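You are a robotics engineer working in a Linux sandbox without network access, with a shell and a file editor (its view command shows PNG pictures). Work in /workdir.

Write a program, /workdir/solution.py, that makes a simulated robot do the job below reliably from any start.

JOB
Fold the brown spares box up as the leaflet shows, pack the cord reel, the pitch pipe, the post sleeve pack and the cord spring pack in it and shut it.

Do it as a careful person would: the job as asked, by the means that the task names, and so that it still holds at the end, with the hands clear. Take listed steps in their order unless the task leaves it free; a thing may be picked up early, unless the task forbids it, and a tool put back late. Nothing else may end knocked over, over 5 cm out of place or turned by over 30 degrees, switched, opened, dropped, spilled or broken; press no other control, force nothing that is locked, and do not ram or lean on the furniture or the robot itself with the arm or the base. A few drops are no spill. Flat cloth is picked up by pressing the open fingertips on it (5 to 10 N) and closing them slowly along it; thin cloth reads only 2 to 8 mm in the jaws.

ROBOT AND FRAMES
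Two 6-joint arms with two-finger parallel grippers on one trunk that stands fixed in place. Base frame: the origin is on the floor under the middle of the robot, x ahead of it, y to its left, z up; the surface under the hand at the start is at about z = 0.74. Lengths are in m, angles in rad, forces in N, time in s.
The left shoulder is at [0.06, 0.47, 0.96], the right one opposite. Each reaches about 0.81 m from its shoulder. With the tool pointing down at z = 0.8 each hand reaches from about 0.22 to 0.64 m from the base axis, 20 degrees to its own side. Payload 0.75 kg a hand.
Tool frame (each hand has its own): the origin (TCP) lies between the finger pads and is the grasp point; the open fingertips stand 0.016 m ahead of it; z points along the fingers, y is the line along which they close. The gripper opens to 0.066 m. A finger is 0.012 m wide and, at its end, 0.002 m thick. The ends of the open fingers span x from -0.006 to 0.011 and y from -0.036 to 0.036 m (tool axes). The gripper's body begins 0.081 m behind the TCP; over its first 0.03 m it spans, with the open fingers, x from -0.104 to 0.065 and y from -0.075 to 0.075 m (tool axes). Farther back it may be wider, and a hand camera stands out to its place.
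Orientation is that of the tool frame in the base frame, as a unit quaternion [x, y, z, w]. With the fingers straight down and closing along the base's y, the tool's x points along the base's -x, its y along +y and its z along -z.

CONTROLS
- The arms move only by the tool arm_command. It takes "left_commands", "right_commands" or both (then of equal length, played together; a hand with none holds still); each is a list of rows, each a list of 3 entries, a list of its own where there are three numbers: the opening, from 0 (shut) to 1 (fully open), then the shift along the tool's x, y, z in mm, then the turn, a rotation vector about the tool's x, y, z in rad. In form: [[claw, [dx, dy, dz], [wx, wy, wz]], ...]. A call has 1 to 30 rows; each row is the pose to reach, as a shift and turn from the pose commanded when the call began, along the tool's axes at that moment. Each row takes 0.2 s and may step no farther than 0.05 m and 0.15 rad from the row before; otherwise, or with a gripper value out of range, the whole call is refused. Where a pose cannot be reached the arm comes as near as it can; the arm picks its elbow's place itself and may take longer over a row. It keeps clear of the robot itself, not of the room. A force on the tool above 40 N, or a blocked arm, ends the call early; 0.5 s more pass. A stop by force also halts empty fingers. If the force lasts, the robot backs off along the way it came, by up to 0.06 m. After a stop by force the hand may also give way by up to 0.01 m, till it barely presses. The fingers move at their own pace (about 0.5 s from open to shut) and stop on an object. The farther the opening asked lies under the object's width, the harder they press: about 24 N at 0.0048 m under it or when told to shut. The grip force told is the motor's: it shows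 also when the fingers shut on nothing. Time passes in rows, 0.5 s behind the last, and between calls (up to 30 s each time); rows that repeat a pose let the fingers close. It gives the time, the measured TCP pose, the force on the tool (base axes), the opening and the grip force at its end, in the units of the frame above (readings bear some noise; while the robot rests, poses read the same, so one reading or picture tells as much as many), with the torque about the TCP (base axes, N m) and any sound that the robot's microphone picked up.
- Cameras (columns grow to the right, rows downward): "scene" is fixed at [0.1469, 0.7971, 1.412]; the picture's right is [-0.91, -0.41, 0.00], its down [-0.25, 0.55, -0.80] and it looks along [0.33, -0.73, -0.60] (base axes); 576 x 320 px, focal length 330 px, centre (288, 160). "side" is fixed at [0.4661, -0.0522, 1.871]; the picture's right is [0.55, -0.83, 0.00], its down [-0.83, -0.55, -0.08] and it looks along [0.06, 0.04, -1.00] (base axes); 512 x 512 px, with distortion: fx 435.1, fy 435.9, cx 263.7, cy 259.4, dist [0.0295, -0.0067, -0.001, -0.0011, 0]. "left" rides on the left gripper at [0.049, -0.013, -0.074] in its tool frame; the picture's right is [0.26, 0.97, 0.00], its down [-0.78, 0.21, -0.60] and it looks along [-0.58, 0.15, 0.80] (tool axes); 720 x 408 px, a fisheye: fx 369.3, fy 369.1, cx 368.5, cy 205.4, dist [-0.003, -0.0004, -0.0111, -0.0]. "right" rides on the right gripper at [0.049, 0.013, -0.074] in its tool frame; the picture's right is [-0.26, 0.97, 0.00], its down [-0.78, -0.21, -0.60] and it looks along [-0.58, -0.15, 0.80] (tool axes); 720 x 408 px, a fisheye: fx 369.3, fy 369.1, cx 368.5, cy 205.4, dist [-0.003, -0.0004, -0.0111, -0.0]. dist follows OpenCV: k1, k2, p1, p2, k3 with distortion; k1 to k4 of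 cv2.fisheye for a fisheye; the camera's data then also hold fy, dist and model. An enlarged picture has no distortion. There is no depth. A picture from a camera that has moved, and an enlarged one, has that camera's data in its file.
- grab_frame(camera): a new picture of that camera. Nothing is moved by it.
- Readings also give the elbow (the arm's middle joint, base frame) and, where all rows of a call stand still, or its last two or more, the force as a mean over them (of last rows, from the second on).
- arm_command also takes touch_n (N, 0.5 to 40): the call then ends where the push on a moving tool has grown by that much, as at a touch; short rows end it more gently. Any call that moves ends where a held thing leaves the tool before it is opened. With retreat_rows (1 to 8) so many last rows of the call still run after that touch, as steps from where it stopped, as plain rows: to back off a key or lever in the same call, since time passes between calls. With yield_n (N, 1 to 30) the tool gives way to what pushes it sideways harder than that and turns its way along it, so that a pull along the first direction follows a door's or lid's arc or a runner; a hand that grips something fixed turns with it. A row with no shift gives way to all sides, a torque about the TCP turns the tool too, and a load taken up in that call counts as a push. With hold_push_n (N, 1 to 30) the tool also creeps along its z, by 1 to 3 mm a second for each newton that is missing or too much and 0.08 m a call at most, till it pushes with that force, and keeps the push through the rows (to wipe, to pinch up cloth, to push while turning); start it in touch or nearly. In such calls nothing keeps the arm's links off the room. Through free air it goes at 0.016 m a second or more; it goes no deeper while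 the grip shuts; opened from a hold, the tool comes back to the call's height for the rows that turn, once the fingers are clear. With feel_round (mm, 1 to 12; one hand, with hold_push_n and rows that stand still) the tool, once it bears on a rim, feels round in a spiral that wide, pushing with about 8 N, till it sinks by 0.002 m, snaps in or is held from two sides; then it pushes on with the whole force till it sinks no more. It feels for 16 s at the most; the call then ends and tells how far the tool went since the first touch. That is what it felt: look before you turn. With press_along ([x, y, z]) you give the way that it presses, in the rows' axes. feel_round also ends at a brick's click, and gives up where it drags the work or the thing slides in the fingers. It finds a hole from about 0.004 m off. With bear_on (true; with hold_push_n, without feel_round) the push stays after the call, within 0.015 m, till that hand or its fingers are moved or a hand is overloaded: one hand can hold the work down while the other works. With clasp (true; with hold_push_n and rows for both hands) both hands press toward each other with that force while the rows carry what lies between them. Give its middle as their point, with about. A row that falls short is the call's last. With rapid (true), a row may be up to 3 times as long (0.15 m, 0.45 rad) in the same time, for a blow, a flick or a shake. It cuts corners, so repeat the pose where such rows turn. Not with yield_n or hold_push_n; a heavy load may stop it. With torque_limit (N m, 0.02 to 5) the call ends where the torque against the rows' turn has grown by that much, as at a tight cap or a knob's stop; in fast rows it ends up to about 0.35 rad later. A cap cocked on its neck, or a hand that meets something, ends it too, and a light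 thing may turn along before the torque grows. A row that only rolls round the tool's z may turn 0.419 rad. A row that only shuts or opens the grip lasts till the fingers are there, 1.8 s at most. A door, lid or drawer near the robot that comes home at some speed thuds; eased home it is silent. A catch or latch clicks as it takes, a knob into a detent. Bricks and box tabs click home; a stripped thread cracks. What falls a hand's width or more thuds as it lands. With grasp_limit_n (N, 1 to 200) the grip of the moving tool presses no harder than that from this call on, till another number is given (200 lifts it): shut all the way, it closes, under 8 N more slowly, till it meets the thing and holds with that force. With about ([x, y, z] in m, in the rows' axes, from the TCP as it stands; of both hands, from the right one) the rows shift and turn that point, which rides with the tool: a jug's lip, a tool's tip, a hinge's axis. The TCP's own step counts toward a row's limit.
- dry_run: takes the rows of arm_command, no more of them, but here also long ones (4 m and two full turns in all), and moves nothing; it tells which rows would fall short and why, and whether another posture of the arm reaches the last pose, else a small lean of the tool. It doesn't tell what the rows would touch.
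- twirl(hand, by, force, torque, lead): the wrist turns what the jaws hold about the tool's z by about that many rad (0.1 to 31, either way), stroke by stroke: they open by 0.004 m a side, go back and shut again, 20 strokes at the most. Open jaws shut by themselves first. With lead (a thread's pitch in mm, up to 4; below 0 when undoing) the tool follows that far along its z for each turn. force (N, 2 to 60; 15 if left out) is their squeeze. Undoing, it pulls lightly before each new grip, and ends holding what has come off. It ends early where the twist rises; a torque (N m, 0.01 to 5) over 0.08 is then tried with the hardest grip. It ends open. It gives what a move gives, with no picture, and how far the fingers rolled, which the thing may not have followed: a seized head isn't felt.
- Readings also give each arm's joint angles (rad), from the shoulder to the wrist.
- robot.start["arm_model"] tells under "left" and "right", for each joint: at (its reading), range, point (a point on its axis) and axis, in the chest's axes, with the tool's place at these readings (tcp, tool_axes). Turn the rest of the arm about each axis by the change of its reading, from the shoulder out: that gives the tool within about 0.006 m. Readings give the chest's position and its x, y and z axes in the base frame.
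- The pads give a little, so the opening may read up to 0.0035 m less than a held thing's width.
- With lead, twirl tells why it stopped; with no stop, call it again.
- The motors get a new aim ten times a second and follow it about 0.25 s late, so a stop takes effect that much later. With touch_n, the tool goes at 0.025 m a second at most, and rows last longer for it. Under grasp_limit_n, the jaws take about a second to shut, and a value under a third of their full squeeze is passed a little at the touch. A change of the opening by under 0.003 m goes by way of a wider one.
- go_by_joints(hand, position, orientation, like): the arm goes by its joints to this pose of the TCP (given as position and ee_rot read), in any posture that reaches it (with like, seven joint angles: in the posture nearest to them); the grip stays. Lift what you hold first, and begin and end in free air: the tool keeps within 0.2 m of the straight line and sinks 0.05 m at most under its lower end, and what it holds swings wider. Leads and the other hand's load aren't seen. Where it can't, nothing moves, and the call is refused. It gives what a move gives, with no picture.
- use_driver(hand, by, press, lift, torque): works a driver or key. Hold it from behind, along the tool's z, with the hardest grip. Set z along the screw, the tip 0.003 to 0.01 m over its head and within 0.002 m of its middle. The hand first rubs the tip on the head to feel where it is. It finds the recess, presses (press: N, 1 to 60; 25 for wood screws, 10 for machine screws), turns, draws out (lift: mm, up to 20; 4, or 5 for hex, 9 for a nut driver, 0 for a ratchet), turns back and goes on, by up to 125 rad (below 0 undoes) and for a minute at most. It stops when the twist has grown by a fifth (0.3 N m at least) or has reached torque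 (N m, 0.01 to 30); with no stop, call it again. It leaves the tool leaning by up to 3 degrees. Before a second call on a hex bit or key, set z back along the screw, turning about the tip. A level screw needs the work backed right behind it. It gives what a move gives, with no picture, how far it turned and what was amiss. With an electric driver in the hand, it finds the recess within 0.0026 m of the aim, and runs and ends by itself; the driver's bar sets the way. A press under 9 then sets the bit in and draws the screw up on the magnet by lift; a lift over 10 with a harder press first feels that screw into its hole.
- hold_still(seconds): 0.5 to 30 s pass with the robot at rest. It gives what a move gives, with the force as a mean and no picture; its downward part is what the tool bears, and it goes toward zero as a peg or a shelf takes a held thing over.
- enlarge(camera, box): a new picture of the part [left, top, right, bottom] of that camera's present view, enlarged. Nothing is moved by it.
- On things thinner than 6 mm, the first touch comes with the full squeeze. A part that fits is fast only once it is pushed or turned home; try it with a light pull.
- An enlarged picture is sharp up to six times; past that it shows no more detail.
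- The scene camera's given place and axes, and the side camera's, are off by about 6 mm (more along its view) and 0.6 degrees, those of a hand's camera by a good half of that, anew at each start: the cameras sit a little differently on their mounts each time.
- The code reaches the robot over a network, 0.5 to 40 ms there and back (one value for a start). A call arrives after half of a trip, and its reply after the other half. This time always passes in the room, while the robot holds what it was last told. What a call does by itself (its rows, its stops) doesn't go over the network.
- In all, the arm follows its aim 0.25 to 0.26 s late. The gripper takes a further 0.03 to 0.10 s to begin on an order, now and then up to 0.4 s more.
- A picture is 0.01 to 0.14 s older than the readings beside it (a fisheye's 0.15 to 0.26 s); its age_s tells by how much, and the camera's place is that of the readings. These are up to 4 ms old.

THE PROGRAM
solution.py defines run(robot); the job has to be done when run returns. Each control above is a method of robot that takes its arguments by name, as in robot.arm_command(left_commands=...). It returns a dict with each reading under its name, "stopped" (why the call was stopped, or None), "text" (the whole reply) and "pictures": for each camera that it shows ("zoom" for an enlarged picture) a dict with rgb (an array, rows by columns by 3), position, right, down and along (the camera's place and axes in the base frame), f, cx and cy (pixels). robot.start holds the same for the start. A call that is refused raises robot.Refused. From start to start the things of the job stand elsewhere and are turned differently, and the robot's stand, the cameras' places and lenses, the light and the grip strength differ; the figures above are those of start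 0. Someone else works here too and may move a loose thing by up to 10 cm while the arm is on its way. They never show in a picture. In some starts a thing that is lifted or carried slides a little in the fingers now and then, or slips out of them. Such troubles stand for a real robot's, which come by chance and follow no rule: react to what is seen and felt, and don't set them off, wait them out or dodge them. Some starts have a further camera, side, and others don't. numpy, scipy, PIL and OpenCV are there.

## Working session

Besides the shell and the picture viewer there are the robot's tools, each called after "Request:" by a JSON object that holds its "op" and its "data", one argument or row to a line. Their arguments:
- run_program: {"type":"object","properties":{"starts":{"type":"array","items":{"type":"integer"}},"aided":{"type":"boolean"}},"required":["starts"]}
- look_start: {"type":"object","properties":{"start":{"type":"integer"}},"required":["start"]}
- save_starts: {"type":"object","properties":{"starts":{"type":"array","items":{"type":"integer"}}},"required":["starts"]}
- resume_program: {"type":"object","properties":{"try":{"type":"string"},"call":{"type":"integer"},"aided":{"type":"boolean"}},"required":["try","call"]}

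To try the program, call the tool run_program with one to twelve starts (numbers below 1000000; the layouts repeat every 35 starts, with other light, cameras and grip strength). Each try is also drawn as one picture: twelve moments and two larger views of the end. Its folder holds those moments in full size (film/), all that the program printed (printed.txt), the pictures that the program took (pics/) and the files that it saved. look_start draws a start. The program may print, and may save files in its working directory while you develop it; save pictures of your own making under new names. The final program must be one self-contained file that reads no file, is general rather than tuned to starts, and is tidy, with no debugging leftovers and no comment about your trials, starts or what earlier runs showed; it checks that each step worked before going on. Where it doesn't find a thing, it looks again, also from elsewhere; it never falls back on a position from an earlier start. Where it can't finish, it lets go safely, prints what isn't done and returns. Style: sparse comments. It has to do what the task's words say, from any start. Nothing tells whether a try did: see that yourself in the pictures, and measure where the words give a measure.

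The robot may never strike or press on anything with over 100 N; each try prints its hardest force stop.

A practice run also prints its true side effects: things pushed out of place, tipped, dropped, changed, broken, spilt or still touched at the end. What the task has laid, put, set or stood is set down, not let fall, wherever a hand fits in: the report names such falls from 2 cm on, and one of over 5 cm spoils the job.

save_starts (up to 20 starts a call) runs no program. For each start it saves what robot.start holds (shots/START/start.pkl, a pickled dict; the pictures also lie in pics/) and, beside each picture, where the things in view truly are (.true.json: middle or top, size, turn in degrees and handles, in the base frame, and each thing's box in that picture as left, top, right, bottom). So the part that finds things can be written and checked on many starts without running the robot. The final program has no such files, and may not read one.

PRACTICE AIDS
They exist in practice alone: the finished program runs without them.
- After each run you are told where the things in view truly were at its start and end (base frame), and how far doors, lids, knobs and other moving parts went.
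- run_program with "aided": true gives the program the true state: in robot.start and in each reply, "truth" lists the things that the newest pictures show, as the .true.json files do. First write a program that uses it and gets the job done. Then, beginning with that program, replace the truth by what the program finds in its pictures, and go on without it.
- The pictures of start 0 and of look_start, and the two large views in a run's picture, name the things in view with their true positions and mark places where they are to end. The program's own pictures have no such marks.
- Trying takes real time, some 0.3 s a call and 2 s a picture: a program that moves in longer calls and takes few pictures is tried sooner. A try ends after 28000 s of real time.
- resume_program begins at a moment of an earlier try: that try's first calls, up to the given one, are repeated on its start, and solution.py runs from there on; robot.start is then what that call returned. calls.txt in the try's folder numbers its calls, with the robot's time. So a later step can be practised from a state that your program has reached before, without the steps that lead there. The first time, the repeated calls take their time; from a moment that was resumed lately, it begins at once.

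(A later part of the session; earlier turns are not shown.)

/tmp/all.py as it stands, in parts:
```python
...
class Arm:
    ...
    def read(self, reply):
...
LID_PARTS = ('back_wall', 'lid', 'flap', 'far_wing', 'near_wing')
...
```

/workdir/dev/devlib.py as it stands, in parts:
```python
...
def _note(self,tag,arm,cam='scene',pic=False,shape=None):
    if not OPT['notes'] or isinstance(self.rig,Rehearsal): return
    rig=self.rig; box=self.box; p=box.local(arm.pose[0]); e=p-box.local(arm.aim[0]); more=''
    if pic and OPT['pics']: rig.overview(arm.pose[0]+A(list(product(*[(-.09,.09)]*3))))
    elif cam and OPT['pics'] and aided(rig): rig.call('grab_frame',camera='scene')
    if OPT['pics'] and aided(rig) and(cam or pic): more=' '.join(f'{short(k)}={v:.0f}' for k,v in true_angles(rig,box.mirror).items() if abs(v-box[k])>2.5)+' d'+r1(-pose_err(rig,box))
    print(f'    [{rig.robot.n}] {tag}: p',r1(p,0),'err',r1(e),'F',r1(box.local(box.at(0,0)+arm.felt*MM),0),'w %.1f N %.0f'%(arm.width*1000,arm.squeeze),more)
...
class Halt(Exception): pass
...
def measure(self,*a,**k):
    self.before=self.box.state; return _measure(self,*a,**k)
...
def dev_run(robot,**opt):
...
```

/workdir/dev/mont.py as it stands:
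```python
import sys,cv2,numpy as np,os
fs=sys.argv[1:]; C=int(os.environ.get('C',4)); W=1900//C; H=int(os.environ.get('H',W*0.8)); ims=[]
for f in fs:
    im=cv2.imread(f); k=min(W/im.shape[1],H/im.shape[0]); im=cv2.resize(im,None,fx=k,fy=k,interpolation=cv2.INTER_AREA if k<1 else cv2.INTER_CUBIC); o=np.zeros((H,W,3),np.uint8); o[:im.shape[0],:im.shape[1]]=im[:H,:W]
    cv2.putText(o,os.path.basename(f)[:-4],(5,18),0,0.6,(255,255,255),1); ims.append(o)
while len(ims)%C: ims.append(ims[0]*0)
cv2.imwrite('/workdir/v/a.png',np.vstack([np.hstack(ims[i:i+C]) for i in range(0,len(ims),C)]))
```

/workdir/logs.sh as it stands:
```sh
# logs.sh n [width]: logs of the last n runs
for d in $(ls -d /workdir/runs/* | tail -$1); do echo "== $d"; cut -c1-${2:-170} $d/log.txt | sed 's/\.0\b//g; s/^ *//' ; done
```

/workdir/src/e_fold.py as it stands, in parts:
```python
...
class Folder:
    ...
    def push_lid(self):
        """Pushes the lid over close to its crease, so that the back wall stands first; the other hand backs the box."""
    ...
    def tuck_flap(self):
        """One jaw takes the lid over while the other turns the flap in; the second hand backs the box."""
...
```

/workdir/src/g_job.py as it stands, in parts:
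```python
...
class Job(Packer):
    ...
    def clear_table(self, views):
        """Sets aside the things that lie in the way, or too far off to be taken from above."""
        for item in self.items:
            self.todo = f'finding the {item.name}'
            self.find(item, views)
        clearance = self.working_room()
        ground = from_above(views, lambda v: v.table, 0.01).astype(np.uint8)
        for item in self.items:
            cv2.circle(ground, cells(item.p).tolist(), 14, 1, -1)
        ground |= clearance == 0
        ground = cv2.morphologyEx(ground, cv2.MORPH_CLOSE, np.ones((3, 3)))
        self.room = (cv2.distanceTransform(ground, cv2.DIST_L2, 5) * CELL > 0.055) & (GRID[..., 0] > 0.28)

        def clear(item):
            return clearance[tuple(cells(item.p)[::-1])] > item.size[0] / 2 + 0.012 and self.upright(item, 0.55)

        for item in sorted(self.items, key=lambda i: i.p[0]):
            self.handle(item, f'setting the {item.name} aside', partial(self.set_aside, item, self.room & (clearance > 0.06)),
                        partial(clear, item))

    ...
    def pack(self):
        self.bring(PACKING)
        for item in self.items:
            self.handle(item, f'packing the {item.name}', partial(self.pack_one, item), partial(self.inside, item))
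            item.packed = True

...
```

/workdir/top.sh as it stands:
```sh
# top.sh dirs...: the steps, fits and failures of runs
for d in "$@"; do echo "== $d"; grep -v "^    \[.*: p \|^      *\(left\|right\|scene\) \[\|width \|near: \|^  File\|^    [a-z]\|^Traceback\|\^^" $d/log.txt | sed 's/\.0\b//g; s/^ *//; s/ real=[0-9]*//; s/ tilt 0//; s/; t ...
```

```bash
cd /workdir && sed -n '/shutting the lid/,$p' runs/088_start11/log.txt | cut -c1-150 | sed 's/\.0\b//g; s/^ *//' | grep -v "handsS\|near:" | head -120
```

```text
[679] t=1092 real=1691 shutting the lid
[689] behind: p [-3 152 42] err [-2.8 1.5 -1.4] F [4 -2 -6] w 0 N 26 
[690] pushed: p [2 63 67] err [2.2 6.1 -2.7] F [-3 10 5] w 0 N 26 
[692] above: p [-1 -47 144] err [-0.8 -0.6 -1.5] F [11 10 0] w 37.1 N 0 
[693] caught: p [-4 -65 103] err [-3.5 -0.9 -0.1] F [2 0 3] w 37.1 N 0 
[694] backed: p [-0 88 48] err [-0.2 0.9 1.7] F [-4 5 3] w 0 N 26 
[695] 70 85: p [-2 -55 97] err [-2 0.9 0.2] F [-8 -11 3] w 37.4 N 1 
[696] 70 106: p [0 -54 94] err [0.1 -3.7 -1.2] F [-8 -18 3] w 38.5 N 5 
[697] 75 108: p [1 -58 83] err [1.4 -4.1 -0.6] F [8 -2 -0] w 38.5 N 5 
[698] 80.5 104: p [1 -60 70] err [1.3 -3.3 0.3] F [8 -2 1] w 38.1 N 4 
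[698] deep: p [1 -60 70] err [1.3 -3.3 0.3] F [8 -2 1] w 38.1 N 4 
[698] stop: p [2 87 49] err [1.7 -0.5 2.3] F [-3 11 6] w 0 N 26 
[699] eased: p [-1 -61 70] err [-1.5 -0.2 -0.8] F [9 7 -2] w 37.1 N 0 
[699] stop: p [2 86 48] err [1.6 -0.6 1.5] F [-1 3 4] w 0 N 25 
[700] turned: p [-2 -65 67] err [-1.7 -1.2 -2.7] F [-8 -8 1] w 37.1 N 0 
[706] pressed: p [0 -62 57] err [0.4 0.1 2.1] F [-1 -2 14] w 36.4 N 0 
[707] free: p [-1 -60 78] err [-1.4 0.1 -0.4] F [-1 -1 -4] w 37.1 N 0 
[713] t=1153 fit [375 -9.2 173.5] err [-2 -10.2 -1.2] BW=53(50) lid=53(54) flap=21(23) FWG=90(92) NW=93(95) n=268/366 mis=0.005
[717] t=1161 fit [374.8 -6.1 173.3] err [-2.2 -7.1 -1.3] BW=52 lid=53(54) flap=22(23) FWG=90(92) NW=94(95) n=331/383 mis=0.010
[717] t=1161 real=1792 moving the box into reach
[722] side taken: p [97 -35 30] err [0.9 0.6 1.3] F [7 5 0] w 1.8 N 33 
[731] t=1180 fit [374.1 -10.5 179.2] err [-2.9 -7.5 -1.3]  n=337/392 mis=0.009
[731] t=1180 real=1819 moving the box into reach
[737] side taken: p [97 -36 28] err [0 -0.1 -0.5] F [-9 -7 1] w 1.8 N 33 
[746] t=1197 fit [372.7 -12.2 180.1] err [-2.3 -8.2 -1.2]  n=332/389 mis=0.007
[746] t=1197 real=1839 folding the flap in
[754] side taken: p [96 -34 29] err [-0.1 2.3 0.4] F [-7 -6 1] w 1.8 N 33 
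[758] before: p [-36 66 211] err [-0.6 -2.6 -0.9] F [6 -15 0] w 66.1 N 0 
[759] pinched: p [-36 66 211] err [-0.5 -2 -1] F [4 -14 0] w 1.8 N 33 
[761] bent: p [-36 233 145] err [-0.9 -2 -1.4] F [1 -2 1] w 1.8 N 33 
[764] free: p [-55 25 211] err [-1.7 -1 1.3] F [-1 6 0] w 32.9 N 0 
[774] t=1248 fit [373 -15.5 180] err [-3 -10.5 -1.3] BW=51 lid=43(45) flap=65(62) FWG=90(92) NW=88(90) n=361/435 mis=0.008
[774] t=1248 real=1897 shutting the lid
[785] behind: p [-1 153 41] err [-1.1 1.9 -2.1] F [4 -2 -6] w 0 N 26 
[786] pushed: p [-1 61 65] err [-1.2 4 -4.9] F [-6 6 3] w 0 N 26 
[788] above: p [1 -45 147] err [0.8 1.2 1.4] F [9 12 1] w 37.1 N 0 
[789] caught: p [-0 -62 105] err [-0.4 2.2 2.2] F [1 1 3] w 37.1 N 0 
[790] backed: p [-0 89 45] err [-0.4 2.5 -1.8] F [-6 5 4] w 0 N 25 
[791] 70 85: p [-0 -54 99] err [-0.2 1.7 1.3] F [-6 -10 2] w 37.4 N 1 
[792] 70 106: p [1 -52 98] err [1 -0.8 3.2] F [-8 -17 2] w 38.1 N 4 
[793] 75 108: p [4 -54 86] err [3.8 -1 3.3] F [8 1 1] w 38.1 N 4 
[794] 80.5 104: p [5 -57 73] err [4.5 -0.5 3.4] F [7 1 0] w 38.1 N 3 
[797] deep: p [4 -58 72] err [3.9 -1.2 2] F [3 -3 -0] w 37.8 N 3 
[797] stop: p [2 88 45] err [1.5 1.3 -1.6] F [-4 9 2] w 0 N 25 
[798] eased: p [0 -63 69] err [0.4 -1.8 -2.1] F [7 8 -1] w 36.7 N 0 
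[798] stop: p [2 87 45] err [1.5 0.3 -1.1] F [-1 1 2] w 0 N 26 
[799] turned: p [-3 -65 64] err [-2.8 -1.5 -5.6] F [-7 -10 2] w 36.7 N 0 
[804] pressed: p [-1 -60 57] err [-1 1.4 2.1] F [-1 -3 10] w 36.7 N 0 
[805] free: p [-2 -60 78] err [-1.8 -0 -0.2] F [1 -2 -4] w 37.1 N 0 
[811] t=1313 fit [375.2 -15 179.9] err [-1.8 -10 -0.7] BW=52(50) lid=51(54) flap=28(27) FWG=89(91) NW=89(90) n=274/388 mis=0.005
[815] t=1321 fit [374.4 -12.7 179.8] err [-2.6 -7.7 -0.9] BW=51 lid=52(54) flap=29(27) FWG=88(91) NW=89(90) n=328/394 mis=0.007
[815] t=1321 real=1990 moving the box into reach
[821] side taken: p [98 -36 29] err [1.4 0 0.7] F [4 4 0] w 1.8 N 33 
[831] t=1352 fit [362.2 -13.4 165.3] err [-1.8 -7.4 -0.7]  n=310/370 mis=0.006
[831] t=1352 real=2023 folding the far wing in
[840] side taken: p [96 -36 29] err [-0.5 0.2 0.5] F [3 0 6] w 1.8 N 33 
[843] beside: p [80 79 156] err [-1.3 -2.4 0.4] F [-7 10 -2] w 66.1 N 0 
>> 844 stopped in row 17 (right hand): the held thing left the tool; the commanded pose is now the measured one
[846] flat: p [72 91 161] err [4.1 1.3 4.1] F [-3 9 -1] w 7.3 N 3 
[856] t=1400 fit [361.8 -14.6 164.7] err [-3.2 -7.6 -1.3] BW=48 lid=53(54) flap=24(24) FWG=108(101) NW=88(90) n=334/378 mis=0.010
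[856] t=1400 real=2083 folding the near wing in
[864] side taken: p [96 -35 30] err [-0.2 1.4 1.3] F [7 3 -0] w 1.8 N 32 
[867] beside: p [-81 89 159] err [0.1 1.3 4.2] F [-1 9 -0] w 65.8 N 0 
>> 868 stopped in row 17 (right hand): the held thing left the tool; the commanded pose is now the measured one
[870] flat: p [-72 96 158] err [-4 -0.7 1.3] F [-2 7 2] w 7.7 N 4 
[880] t=1448 fit [362.7 -15.1 164.7] err [-3.3 -9.1 -0.8] BW=46 lid=52(54) flap=24(24) FWG=106(101) NW=102(97) n=313/350 mis=0.009
[880] t=1448 real=2136 moving the box into reach
[887] side taken: p [97 -36 30] err [0.6 0.1 1.6] F [7 2 -1] w 1.8 N 33 
[897] t=1477 fit [370.8 -13.5 172] err [-3.2 -9.5 -1.4] FWG=106(101) n=315/350 mis=0.010
[897] t=1477 real=2164 folding the flap in
[905] side taken: p [97 -35 30] err [0.2 0.7 1.4] F [7 5 -0] w 1.8 N 33 
[909] before: p [-35 91 210] err [-0.4 -0.1 -2.4] F [3 -14 -1] w 66.1 N 0 
[910] pinched: p [-35 93 210] err [0.1 1.1 -2.6] F [0 -4 0] w 1.8 N 33 
[912] bent: p [-34 237 142] err [0.7 -0.9 -0.5] F [-0 -3 1] w 1.8 N 33 
[915] free: p [-53 51 215] err [0.5 2.6 0.2] F [-2 14 -2] w 32.9 N 0 
[924] t=1525 fit [369.1 -13.8 171.8] err [-2.9 -8.8 -0.9] BW=41 lid=52(51) flap=65(60) FWG=105(101) NW=89(91) n=410/453 mis=0.008
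[924] t=1525 real=2222 shutting the lid
[933] behind: p [-0 156 40] err [-0.5 4.9 -3.7] F [1 -0 -5] w 0 N 24 
[934] pushed: p [0 63 64] err [0.1 5.4 -5.7] F [-4 7 4] w 0 N 25 
[937] above: p [1 -47 147] err [0.8 -0.3 1] F [8 9 -0] w 37.1 N 0 
[938] caught: p [-1 -64 103] err [-1.1 0.2 0.2] F [2 2 3] w 37.1 N 0 
[939] backed: p [1 90 44] err [1.1 3.2 -2.1] F [-3 5 4] w 0 N 25 
[940] 70 85: p [-1 -56 97] err [-1.4 -0.2 0] F [-7 -8 1] w 37.4 N 1 
[941] 70 106: p [-0 -54 95] err [-0.4 -3.2 -0.3] F [-9 -15 2] w 38.1 N 4 
[942] 75 108: p [2 -54 92] err [2.2 -0.6 9.2] F [6 -2 5] w 38.1 N 4 
[943] 80.5 104: p [6 -57 88] err [6.4 -0.2 17.7] F [4 -4 11] w 38.1 N 3 
[944] deep: p [6 -58 86] err [6.2 -0.7 15.9] F [4 -4 9] w 37.4 N 2 
[944] stop: p [3 90 44] err [3.4 3 -2.8] F [-4 11 6] w 0 N 25 
[945] eased: p [4 -60 81] err [3.7 0.7 10.7] F [8 5 8] w 37.4 N 2 
[945] stop: p [4 90 44] err [3.7 2.6 -2.8] F [-1 3 2] w 0 N 25 
[946] turned: p [3 -61 87] err [3.5 2.7 16.6] F [-7 -9 20] w 37.1 N 0 
>> 948 stopped in row 2 (left hand): the force on the tool passed its limit at 40 N (the readings are from after the stop); the commanded pose is n
[948] FAILED: stopped in row 2 (left hand): the force on the tool passed its limit at 40 N (the readings are from after the stop); the commanded pos
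[960] t=1580 fit [375.5 5.2 170.5] err [-2.5 -6.8 -1.4] BW=50 lid=53(53) flap=61(62) FWG=121(101) NW=90(91) n=311/383 mis=0.008
[964] t=1585 fit [375.8 5.2 170.7] err [-2.2 -6.8 -1.3] BW=51 lid=52(53) flap=65(62) FWG=130(101) NW=90(91) n=366/444 mis=0.008
[964] t=1585 real=2295 shutting the lid
[973] behind: p [-3 154 40] err [-2.8 3.4 -3.5] F [3 -1 -6] w 0 N 24 
[974] pushed: p [0 59 65] err [0.1 1.8 -4.7] F [-4 8 3] w 0 N 24 
[977] above: p [1 -47 145] err [0.7 -0.3 -0.3] F [10 8 0] w 37.1 N 0 
[978] caught: p [1 -67 103] err [1.3 -2.2 -0.4] F [1 2 3] w 37.1 N 0 
[979] backed: p [1 88 45] err [0.5 0.9 -1.3] F [-3 6 5] w 0 N 24 
[980] 70 85: p [1 -56 97] err [0.5 0.5 -0] F [-7 -8 2] w 37.1 N 1 
[981] 70 106: p [1 -53 96] err [0.8 -2.2 0.3] F [-8 -14 2] w 38.1 N 4 
[982] 75 108: p [4 -57 85] err [4.2 -3.7 1.8] F [8 -0 -1] w 38.1 N 4 
[983] 80.5 104: p [5 -60 72] err [5.3 -3 2.4] F [9 -1 0] w 37.8 N 3 
[985] deep: p [5 -60 71] err [4.6 -3.3 0.8] F [7 -0 1] w 37.8 N 2 
[985] stop: p [2 86 45] err [2 -1 -1.7] F [-2 9 3] w 0 N 23 
[986] eased: p [3 -63 70] err [2.8 -1.5 -1.1] F [7 6 -1] w 36.7 N 0 
[986] stop: p [2 86 45] err [2 -1.4 -1.6] F [-1 0 2] w 0 N 24 
[987] turned: p [-1 -67 66] err [-1.4 -2.9 -4.5] F [-9 -7 1] w 36.7 N 0 
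[993] pressed: p [1 -63 56] err [0.7 -1.5 1.8] F [-5 -5 11] w 36.4 N 0 
[994] free: p [0 -61 79] err [0.5 -1.2 0.6] F [2 -0 -4] w 37.1 N 0 
[1000] t=1647 fit [378.1 5.9 170.7] err [-1.9 -11.1 -1.2] BW=54(50) lid=52(55) flap=20(20) FWG=139(100) NW=89(91) n=301/366 mis=0.006
[1004] t=1654 fit [378.1 10.2 170.9] err [-1.9 -6.8 -1.2] BW=51 lid=54(55) flap=19(20) FWG=133(100) NW=90(91) n=328/382 mis=0.008
Traceback (most recent call last):
File "/tmp/all.py", line 1850, in shut
self.repeat('shutting the lid', close, lambda: self.box.lid_turn > 174, LID_PARTS, BENDING, 4, mend)
~~~~~~~~~~~^^^^^^^^^^^^^^^^^^^^^^^^^^^^^^^^^^^^^^^^^^^^^^^^^^^^^^^^^^^^^^^^^^^^^^^^^^^^^^^^^^^^^^^^^
File "/tmp/all.py", line 1719, in repeat
raise Failed(reason or 'it did not stay as it was put')
```

```bash
cd /workdir && grep " fit \| cal " runs/088_start11/log.txt | cut -c1-150 | sed 's/\.0\b//g; s/^ *//' | head -32; for s in 1 2 15 13 9; do echo == $s;  grep "real=" runs/088_start$s/log.txt | sed 's/.*real=[0-9]* //; s/folding the //; s/setting the //; s/ aside//; s/moving the box into reach/mv/; s/packing the/pk/; s/ the//g' | tr '\n' ';'; echo; done
```

```text
[33] cal n=2811 med=0.23 [0.398 -0.062 2.692] err [-4.7 -10.3 -1.4]
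[88] t=127 fit [430.1 18.8 172.4] err [-1.9 -10.2 -1.3]  n=648/655 mis=0.002
[106] t=145 fit [423.1 27.6 178] err [-0.9 -10.4 -1.5]  n=635/643 mis=0.001
[125] cal n=1963 med=0.21 [0.424 0.03 3.114] err [-0.4 -8.2 -1]
[141] t=188 fit [410.2 21.1 179.2] err [-0.8 -7.9 -0.8]  n=627/633 mis=0.001
[163] t=215 fit [409.3 22.3 177.7] err [0.3 -7.7 -0.8] FS=10 n=618/626 mis=0.001
[181] t=233 fit [421 38.7 181.3] err [1 -8.3 -0.8]  n=616/624 mis=0.001
[203] t=262 fit [421.6 38.8 181.4] err [0.6 -8.2 -0.7] NS=11 n=614/620 mis=0.001
[221] t=291 fit [421.7 38.8 181.4] err [0.7 -8.2 -1.1] FS=88 FFE=-26(-30) FBE=-32(-30) n=616/627 mis=0.002
[239] t=320 fit [423.2 40.1 181.3] err [0.2 -8.9 -0.8] NS=92 NFE=-36(-36) NBE=-36(-36) n=624/657 mis=0.002
[258] t=351 fit [423.3 40 181.3] err [0.3 -8 -0.8] FFE=90(92) n=609/653 mis=0.002
[279] t=391 fit [423.6 38.7 181.2] err [0.6 -9.3 -0.9] NFE=88(91) n=604/658 mis=0.002
[307] t=432 fit [425.5 41 180.7] err [-0.5 -8 -0.6] FRONT=88(90) WT=90(80) IW=90(99) n=510/559 mis=0.002
[318] t=444 fit [425.8 40.6 180.6] err [-0.2 -8.4 -0.6]  n=507/557 mis=0.002
[340] t=489 fit [425.1 40.9 180.1] err [0.1 -8.1 -0.7] FBE=96(95) n=517/570 mis=0.002
[362] t=535 fit [425.5 41.9 180.3] err [0.5 -8.1 -0.9] NBE=94(96) n=510/550 mis=0.002
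[381] t=564 fit [376.9 -12 172.9] err [-1.1 -8 -0.9]  n=483/533 mis=0.002
[412] t=622 fit [376.5 -11.5 173] err [-1.5 -6.5 -1.1] BW=43 lid=11(12) flap=-17(-18) n=410/452 mis=0.002
[448] t=698 fit [374.1 -12.8 172.5] err [-1.9 -7.8 -0.8] BW=42 lid=10(12) flap=-7(-9) FWG=86(87) NW=2(1) n=401/459 mis=0.002
[472] t=752 fit [371 -12 171.8] err [-2 -7 -0.9] BW=41 lid=9(12) flap=-6(-9) FWG=91(92) NW=2(1) n=393/451 mis=0.003
[507] t=832 fit [371.5 -10.9 172.3] err [-1.5 -7.9 -1] BW=40 lid=13(13) flap=-11(-8) FWG=92(92) NW=102(95) n=393/450 mis=0.002
[534] t=883 fit [370.3 -13.3 172.3] err [-2.7 -9.3 -1.1] BW=37 lid=10(12) flap=63(63) FWG=94(92) NW=102(95) n=333/389 mis=0.003
[551] t=910 fit [390.9 2.6 269.3] err [0.9 -6.4 -0.7] NW=102(95) n=447/559 mis=0.003
[574] t=941 fit [390.6 3.7 269.3] err [0.6 -6.3 -1.2] NW=102(95) n=430/544 mis=0.004
[592] t=966 fit [390 4 269.2] err [-0 -6 -1.3] NW=102(95) n=424/535 mis=0.004
[614] t=993 fit [390.6 3.7 269.3] err [0.6 -6.3 -1.2] NW=102(95) n=422/541 mis=0.004
[635] t=1021 fit [390 3.6 269.3] err [0 -6.4 -1.2] NW=102(95) n=408/518 mis=0.004
[650] t=1044 fit [375.6 -11.4 173.3] err [-2.4 -8.4 -1.2] NW=102(95) n=364/421 mis=0.003
[679] t=1092 fit [374 -9.9 173.4] err [-2 -8.9 -0.6] BW=44 lid=12(14) flap=53(54) NW=102(95) n=352/403 mis=0.003
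[713] t=1153 fit [375 -9.2 173.5] err [-2 -10.2 -1.2] BW=53(50) lid=53(54) flap=21(23) FWG=90(92) NW=93(95) n=268/366 mis=0.005
[717] t=1161 fit [374.8 -6.1 173.3] err [-2.2 -7.1 -1.3] BW=52 lid=53(54) flap=22(23) FWG=90(92) NW=94(95) n=331/383 mis=0.010
[731] t=1180 fit [374.1 -10.5 179.2] err [-2.9 -7.5 -1.3]  n=337/392 mis=0.009
== 1
post sleeve pack;post sleeve pack;post sleeve pack;cord reel;mv;mv;mv;lifting far side;lifting near side;far side up;near side up;far front ear in;near front ear in;rolling front wall over;pressing tabs home;far back ear in;near back ear in;raising back wall and lid;mv;far wing in;near wing in;near wing in;flap in;mv;pk cord reel;pk pitch pipe;pk post sleeve pack;pk cord spring pack;mv;raising back wall and lid;shutting lid;mv;far wing in;near wing in;flap in;shutting lid;mv;flap in;shutting lid;flap in;shutting lid;END;done t=1710 real=2429;
== 2
cord reel;post sleeve pack;cord spring pack;mv;mv;mv;mv;lifting far side;mv;lifting near side;mv;far side up;near side up;far front ear in;near front ear in;near front ear in;mv;rolling front wall over;pressing tabs home;far back ear in;near back ear in;raising back wall and lid;mv;far wing in;far wing in;near wing in;near wing in;flap in;mv;pk cord reel;pk pitch pipe;pk pitch pipe;pk post sleeve pack;pk cord spring pack;mv;raising back wall and lid;shutting lid;shutting lid;END;done t=1389 real=2041;
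== 15
cord reel;cord spring pack;cord spring pack;cord spring pack;post sleeve pack;mv;mv;lifting far side;mv;lifting near side;far side up;near side up;far front ear in;near front ear in;rolling front wall over;pressing tabs home;far back ear in;near back ear in;mv;raising back wall and lid;far wing in;far wing in;near wing in;near wing in;flap in;mv;pk cord reel;pk pitch pipe;pk pitch pipe;pk post sleeve pack;pk cord spring pack;mv;raising back wall and lid;shutting lid;mv;far wing in;mv;flap in;shutting lid;flap in;shutting lid;END;done t=1609 real=2379;
== 13
cord spring pack;cord reel;pitch pipe;post sleeve pack;mv;mv;mv;mv;mv;lifting far side;mv;lifting near side;far side up;near side up;far front ear in;near front ear in;rolling front wall over;pressing tabs home;far back ear in;near back ear in;mv;raising back wall and lid;raising back wall and lid;far wing in;far wing in;near wing in;near wing in;flap in;mv;pk cord reel;pk pitch pipe;pk post sleeve pack;pk cord spring pack;mv;raising back wall and lid;shutting lid;near wing in;shutting lid;END;done t=1454 real=2214;
== 9
post sleeve pack;post sleeve pack;pitch pipe;mv;mv;lifting far side;lifting near side;lifting near side;far side up;near side up;far front ear in;near front ear in;rolling front wall over;pressing tabs home;far back ear in;near back ear in;raising back wall and lid;mv;far wing in;far wing in;near wing in;near wing in;flap in;mv;pk cord reel;pk pitch pipe;pk post sleeve pack;pk cord spring pack;mv;raising back wall and lid;shutting lid;mv;flap in;shutting lid;flap in;shutting lid;END;done t=1462 real=2143;
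```

View /workdir/runs/088_start11/film.png

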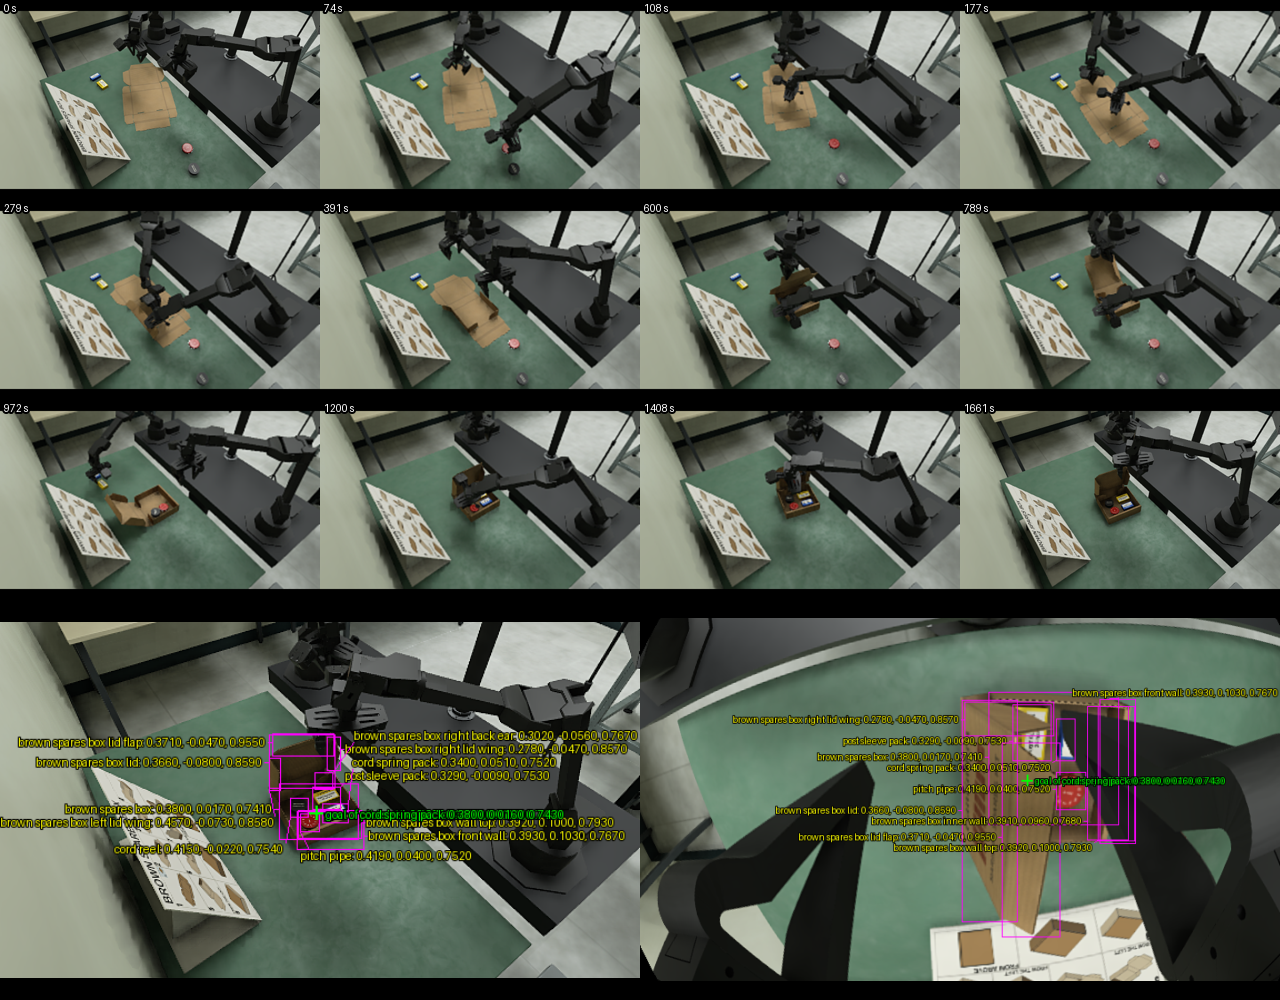

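```bash
cd /workdir && cat > dev/closes.py <<'E'
import sys,re
tags=['pushed','caught','70 85','70 106','75 108','80.5 104','deep','eased','turned','pressed'] if len(sys.argv)<2 or not sys.argv[1].startswith('-') else sys.argv.pop(1)[1:].split(',')
print(tags)
for d in sys.argv[1:]:
    L=open(d+'/log.txt').read().split('\n'); last=''
    for i,l in enumerate(L):
        if ' fit ' in l: last=l
        if l.endswith('shutting the lid') and 'real=' in l:
            out=[]; res=''
            for m in L[i+1:]:
                g=re.match(r' *\[\d+\] (.*?): p \[(.*?)\] err \[(.*?)\] F \[(.*?)\] w (\S+) N (\S+)',m)
                if g and g[1] in tags:
                    p=[float(x) for x in g[2].split()]; e=[float(x) for x in g[3].split()]
                    out.append('%d,%d'%(p[1],p[2])+('' if g[1]=='pushed' else '/%.0f'%float(g[6])))
                if 'FAILED' in m: res+='FAIL '
                if ' fit ' in m: res+=' '.join(re.findall(r'(?:BW|lid|flap)=\S+',m)); break
            pre=' '.join(re.findall(r'(?:BW|lid|flap)=\S+',last))
            print(d.split('_')[-1][5:].rjust(3),' '.join(out),'=>',res,'  | was',pre)
E
python3 dev/closes.py runs/088_*
```

```text
['pushed', 'caught', '70 85', '70 106', '75 108', '80.5 104', 'deep', 'eased', 'turned', 'pressed']
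  1 63,65 -65,105/0 -59,97/2 -52,96/4 -55,86/4 -58,72/3 -59,72/3 -61,69/0 -66,64/0 -61,56/0 => BW=53(50) lid=51(55) flap=24(23)   | was BW=39 lid=17(20) flap=54(52)
  1 58,65 -62,105/0 -54,98/0 -53,97/4 -56,85/4 -59,72/3 -60,71/3 -62,69/0 -66,64/0 -62,56/0 => BW=50(52) lid=58(57) flap=88(17)   | was BW=39 lid=54(49) flap=68(62)
  1 61,65 -66,101/1 -54,97/0 -52,95/4 -55,81/5 -58,70/4 -58,70/4 -61,70/0 -64,69/0 -63,56/0 => BW=50(49) lid=54(52) flap=13(24)   | was BW=49 lid=46(47) flap=71(60)
  1 61,64 -64,103/0 -53,99/2 -47,99/3 -50,87/2 -55,72/2 -57,70/1 -63,67/0 -64,69/0 -60,54/0 => BW=86(88) lid=92(92) flap=88(87)   | was BW=48 lid=43(41) flap=74(63)
 11 63,67 -65,103/0 -55,97/1 -54,94/5 -58,83/5 -60,70/4 -60,70/4 -61,70/0 -65,67/0 -62,57/0 => BW=53(50) lid=53(54) flap=21(23)   | was BW=44 lid=12(14) flap=53(54)
 11 61,65 -62,105/0 -54,99/1 -52,98/4 -54,86/4 -57,73/3 -58,72/3 -63,69/0 -65,64/0 -60,57/0 => BW=52(50) lid=51(54) flap=28(27)   | was BW=51 lid=43(45) flap=65(62)
 11 63,64 -64,103/0 -56,97/1 -54,95/4 -54,92/4 -57,88/3 -58,86/2 -60,81/2 -61,87/0 => FAIL BW=50 lid=53(53) flap=61(62)   | was BW=41 lid=52(51) flap=65(60)
 11 59,65 -67,103/0 -56,97/1 -53,96/4 -57,85/4 -60,72/3 -60,71/2 -63,70/0 -67,66/0 -63,56/0 => BW=54(50) lid=52(55) flap=20(20)   | was BW=51 lid=52(53) flap=65(62)
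 13 66,64 -62,99/0 -44,91/0 -36,90/0 -43,79/0 -48,65/0 -48,65/0 -58,64/0 -60,63/0 -57,49/0 => BW=60 lid=-0(20) flap=96(76)   | was BW=43 lid=12(12) flap=50(54)
 13 64,63 -68,101/0 -57,95/1 -51,96/2 -52,83/2 -54,71/2 -54,71/2 -60,68/2 -65,68/0 -63,53/0 => BW=87(88) lid=94(93) flap=88(86)   | was BW=45 lid=20(20) flap=79(77)
 14 62,65 -66,102/0 -55,98/2 -49,97/2 -52,83/2 -56,69/2 -56,69/2 -60,70/1 -63,71/0 -61,54/0 => BW=87(88) lid=93(93) flap=88(87)   | was 
 15 63,64 -65,105/0 -57,97/2 -55,95/5 -56,92/5 -56,95/4 -60,85/3 -62,82/1 -69,61/0 -62,57/0 => BW=53(50) lid=51(54) flap=29(24)   | was BW=44 lid=13(17) flap=54(53)
 15 61,63 -66,102/0 -57,97/1 -51,96/2 -53,88/2 -57,76/1 -59,73/1 -65,67/0 -68,62/0 -63,55/0 => BW=54(49) lid=50(55) flap=8(7)   | was BW=45 lid=48(50) flap=63(61)
 15 61,65 -65,102/0 -55,96/2 -51,94/3 -53,82/3 -58,69/3 -58,69/3 -62,69/0 -64,69/0 -61,54/0 => BW=87(88) lid=93(93) flap=88(87)   | was BW=48 lid=48(48) flap=61(60)
  2 64,65 => FAIL BW=48 lid=26(28) flap=77(73)   | was BW=45 lid=10(12) flap=54(54)
  2 60,66 -62,103/0 -56,95/1 -51,95/2 -51,86/3 -55,73/2 -55,71/2 -61,69/2 -65,66/0 -62,53/0 => BW=87(88) lid=91(92) flap=88(88)   | was BW=48 lid=26(28) flap=76(73)
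 24 62,65 -71,119/0 -46,97/0 -37,96/0 -41,86/0 -47,72/0 -47,71/0 -58,68/0 -60,66/0 -56,53/0 => BW=49(48) lid=32(32) flap=77(76)   | was BW=43 lid=13(13) flap=52(54)
 24 61,65 -66,99/0 -54,97/1 -48,96/2 -51,87/2 -56,73/2 -57,72/1 -63,69/2 -65,63/0 -61,53/0 => BW=88(88) lid=92(93) flap=88(87)   | was BW=51 lid=30(32) flap=79(76)
  3 62,66 -68,101/0 -55,98/2 -50,99/2 -53,87/2 -58,71/1 -58,71/2 -61,71/1 -63,71/1 -61,54/0 => BW=87(88) lid=92(92) flap=88(87)   | was 
  4 61,66 -64,105/0 -58,97/2 -51,96/4 -53,85/3 -56,71/3 -56,71/3 -62,69/0 -63,71/1 -61,55/0 => BW=86(88) lid=90(92) flap=97(88)   | was lid=11(16)
  8 62,64 -65,105/0 -59,97/2 -55,95/5 -57,82/5 -60,68/4 -60,68/4 -63,68/0 -65,69/0 -61,54/0 => BW=86(88) lid=93(93) flap=88(87)   | was BW=42 lid=14(13) flap=55(54)
  9 65,64 -64,102/0 -56,97/1 -52,97/4 -53,81/3 -56,71/2 -56,71/2 -59,70/0 -63,70/0 -61,57/0 => BW=54(50) lid=52(55) flap=18(19)   | was BW=44 lid=13(15) flap=44(53)
  9 60,67 -65,103/0 -57,98/1 -50,96/3 -54,86/3 -56,74/2 -57,71/2 -63,68/0 -67,64/0 -61,56/0 => BW=43(46) lid=56(54) flap=14(2)   | was BW=44 lid=51(52) flap=67(60)
  9 59,64 -62,105/1 -55,97/2 -49,96/4 -51,83/4 -54,71/3 -54,71/3 -60,70/0 -63,69/0 -61,54/0 => BW=86(88) lid=94(93) flap=88(87)   | was BW=43 lid=49(49) flap=73(63)
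```

```bash
cd /workdir && cat > solution.py <<'E'
import sys; sys.path.insert(0,'/workdir/dev')
from devlib import *
def first(job):
    job.push_lid(); job.tuck_flap(); job.measure(LID_PARTS); raise Halt()
def run(robot): dev_run(robot,trust=False,pics=True,notes=True,first=first)
E
sed -i 's/if abs(v-box\[k\])>2.5)+/if abs(v-box[k])>2.5 or k in OPT.get("show",()))+/' dev/devlib.py; sed -i 's/pics=True,notes=True,/pics=True,notes=True,show=LID_PARTS[:3],/' solution.py; sed -n '678,681p' runs/088_start11/calls.txt | cut -c1-150; ls runs/088_start11/state_06*
```

```text
678 1092.4 s grab_frame
679 1092.5 s enlarge
680 1099.0 s arm_command
681 1100.7 s arm_command
runs/088_start11/state_0614.pkl
runs/088_start11/state_0635.pkl
runs/088_start11/state_0650.pkl
runs/088_start11/state_0679.pkl
```

Request:
{"op": "resume_program", "data": {
  "try": "088_start11",
  "call": 679,
  "aided": true
}}

```text
start 11: the program ran to its end; ended at 1151 s after 49 calls; force stops 0; side effects: none; picture: runs/089_start11/film.png
truly, at the start (base frame, m): brown spares box middle [0.403, -0.052, 0.741], turned 156.0 degrees; cord reel middle [0.454, 0.407, 0.751], turned -102.0 degrees; brown spares box inside top [0.402, -0.054, 0.743], turned 156.0 degrees; pitch pipe middle [0.413, 0.313, 0.749], turned 172.0 degrees; post sleeve pack middle [0.573, -0.319, 0.75], turned -82.0 degrees; cord spring pack middle [0.581, -0.412, 0.749], turned 10.0 degrees; brown spares box back wall middle [0.356, -0.154, 0.741], turned to -0.0 degrees (shut 90.0, open 0.0); brown spares box left back ear middle [0.467, -0.204, 0.741], turned to 0.0 degrees (shut 90.0, open 0.0); brown spares box lid middle [0.312, -0.252, 0.741], turned to 0.0 degrees (shut 90.0,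 open 0.0); brown spares box left lid wing middle [0.412, -0.301, 0.741], turned to 0.0 degrees (shut 90.0, open 0.0); brown spares box left side middle [0.514, -0.103, 0.741], turned to 0.0 degrees (shut 90.0, open 0.0); brown spares box right back ear middle [0.245, -0.104, 0.741], turned to 0.0 degrees (shut 90.0, open 0.0); brown spares box right front ear middle [0.338, 0.101, 0.741], turned to -0.0 degrees (shut 90.0, open 0.0); brown spares box right lid wing middle [0.209, -0.209, 0.741], turned to 0.0 degrees (shut 90.0, open 0.0); brown spares box right side middle [0.291, -0.002, 0.741], turned to 0.0 degrees (shut 90.0, open 0.0); brown spares box lid flap middle [0.27, -0.345, 0.741], turned to 0.0 degrees (shut 90.0, open 0.0)
truly, at the end (base frame, m): brown spares box middle [0.38, 0.002, 0.741], turned 175.0 degrees; cord reel middle [0.418, -0.034, 0.754], turned 149.0 degrees; brown spares box inside top [0.38, 0.0, 0.743], turned 175.0 degrees; pitch pipe middle [0.42, 0.026, 0.752], turned 73.0 degrees; post sleeve pack middle [0.332, -0.025, 0.753], turned 174.0 degrees; cord spring pack middle [0.34, 0.034, 0.752], turned -7.0 degrees; brown spares box lid flap middle [0.374, -0.063, 0.957], turned to 10.7 degrees (shut 90.0, open 0.0); brown spares box lid middle [0.371, -0.094, 0.859], turned to 55.4 degrees (shut 90.0, open 0.0); brown spares box right lid wing middle [0.283, -0.066, 0.857], turned to 93.9 degrees (shut 90.0, open 0.0); brown spares box left lid wing middle [0.464, -0.083, 0.857], turned to 90.9 degrees (shut 90.0, open 0.0); brown spares box wall top middle [0.388, 0.085, 0.793], turned to 87.9 degrees (shut 90.0, open 0.0); brown spares box front wall middle [0.389, 0.088, 0.767], turned to 89.4 degrees (shut 90.0, open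 0.0); brown spares box inner wall middle [0.388, 0.081, 0.768], turned to 91.3 degrees (shut 90.0, open 0.0); brown spares box back wall middle [0.371, -0.101, 0.761], turned to 50.6 degrees (shut 90.0, open 0.0); brown spares box right front ear middle [0.322, 0.091, 0.766], turned to 89.6 degrees (shut 90.0, open 0.0); brown spares box left front ear middle [0.455, 0.079, 0.767], turned to 89.6 degrees (shut 90.0, open 0.0)
truly, parts that move: brown spares box back wall turns from 90 (shut) to 0 (open) degrees: -0 at the start, -0.2 to 91.3 on the way, 50.6 at the end; brown spares box left back ear turns from 90 (shut) to 0 (open) degrees: 0 at the start, -66 to 161.8 on the way, 89.4 at the end; brown spares box lid turns from 90 (shut) to 0 (open) degrees: 0 at the start, -0.2 to 92 on the way, 55.4 at the end; brown spares box left lid wing turns from 90 (shut) to 0 (open) degrees: 0 at the start, 0 to 159.3 on the way, 90.9 at the end; brown spares box left side turns from 90 (shut) to 0 (open) degrees: 0 at the start, -0.1 to 157.3 on the way, 90.3 at the end; brown spares box right back ear turns from 90 (shut) to 0 (open) degrees: 0 at the start, -69.5 to 163.9 on the way, 89.5 at the end; brown spares box right front ear turns from 90 (shut) to 0 (open) degrees: -0 at the start, -69.5 to 156.2 on the way, 89.6 at the end; brown spares box right lid wing turns from 90 (shut) to 0 (open) degrees: 0 at the start, 0 to 161.4 on the way, 93.9 at the end
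halted
```

```bash
cd /workdir && ./logs.sh 1 175
```

```text
== /workdir/runs/089_start11
resumed /workdir/runs/088_start11/state_0679.pkl
[687] near: misfit 0.001 shift [-0.1 4.2 1.5] 25
[689] behind: p [-1 154 40] err [-1 2.6 -3.5] F [5 -1 -5] w 0 N 25 BW=53 lid=15 NBE=91 NW=95 d[2 8.9 1.1]
[691] pushed: p [2 63 65] err [1.9 5.4 -5] F [-4 11 6] w 0 N 26 BW=91 FBE=113 lid=62 NBE=113 flap=53 d[6 11.9 1.3]
[694] above: p [-0 -46 147] err [-0.1 0.9 1.3] F [10 9 1] w 37.1 N 0 BW=91 lid=54 FWG=92 NW=95 flap=46 d[6 18.9 1.1]
[696] caught: p [0 -64 105] err [0.3 0.5 1.5] F [2 0 3] w 37.1 N 1 BW=89 lid=72 NW=95 flap=46 d[6 17.9 1.1]
[698] backed: p [-2 87 45] err [-1.9 0.2 -1.1] F [-4 5 3] w 0 N 26 BW=89 lid=73 flap=46 d[6 17.9 1.1]
[700] 70 85: p [-0 -55 98] err [-0 1.3 0.5] F [-7 -11 2] w 37.4 N 2 BW=87 lid=77 flap=46 d[6 12.9 1.3]
[702] 70 106: p [2 -54 96] err [1.8 -3.1 1.1] F [-8 -18 2] w 38.5 N 4 BW=87 lid=78 flap=46 d[6 12.9 1.3]
[704] 75 108: p [4 -57 84] err [3.8 -3.6 1.2] F [8 -1 1] w 38.5 N 4 BW=87 FBE=89 lid=83 NBE=90 flap=46 d[6 12.9 1.3]
[706] 80.5 104: p [3 -60 71] err [3.1 -2.8 0.9] F [9 -2 2] w 38.1 N 4 BW=87 FBE=90 lid=88 NBE=90 flap=41 d[6 12.9 1.3]
[707] deep: p [3 -60 71] err [3.1 -2.8 0.9] F [9 -2 2] w 38.1 N 4 BW=87 FBE=90 lid=88 NBE=90 flap=41 d[6 12.9 1.3]
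[708] stop: p [-0 86 46] err [-0.2 -0.8 -0.6] F [-4 10 6] w 0 N 26 BW=87 FBE=90 lid=88 NBE=90 flap=41 d[6 12.9 1.3]
[710] eased: p [-0 -61 71] err [-0.1 -0.2 0.1] F [8 7 -2] w 37.1 N 0 BW=87 FBE=90 lid=88 NBE=90 flap=41 d[6 12.9 1.3]
[711] stop: p [-1 87 46] err [-0.5 -0.5 -0.9] F [-3 2 4] w 0 N 26 BW=87 FBE=90 lid=88 NBE=90 flap=41 d[6 12.9 1.3]
[713] turned: p [-2 -65 68] err [-2.2 -1 -1.7] F [-8 -9 1] w 37.1 N 0 BW=88 FBE=90 lid=85 NBE=90 flap=42 d[6 11.9 1.3]
[720] pressed: p [-1 -62 55] err [-0.9 -0.4 0.5] F [1 -1 12] w 36.4 N 0 BW=87 FBE=90 lid=92 NBE=90 flap=-14 d[7 11.9 1.6]
[722] free: p [-2 -59 79] err [-1.5 0.3 1.1] F [-0 -0 -4] w 37.1 N 0 BW=87 FBE=90 lid=83 NBE=90 flap=6 d[6 11.9 1.3]
[728] t=1150 fit [378.7 -8.4 173.5] err [-1.3 -10.4 -1.2] BW=54(51) lid=52(55) flap=12(11) FWG=88(91) NW=113(94) n=273/372 mis=0.004
halted t=1150 real=1107
```

```bash
cd /workdir && P=runs/089_start11/pics; ls $P | grep zoom.png | tr '\n' ' '; C=4 python3 dev/mont.py $(ls $P/*zoom.png | head -8)
```

```text
735_zoom.png 745_zoom.png 750_zoom.png 752_zoom.png 763_zoom.png 766_zoom.png 769_zoom.png 776_zoom.png 778_zoom.png 784_zoom.png 
```

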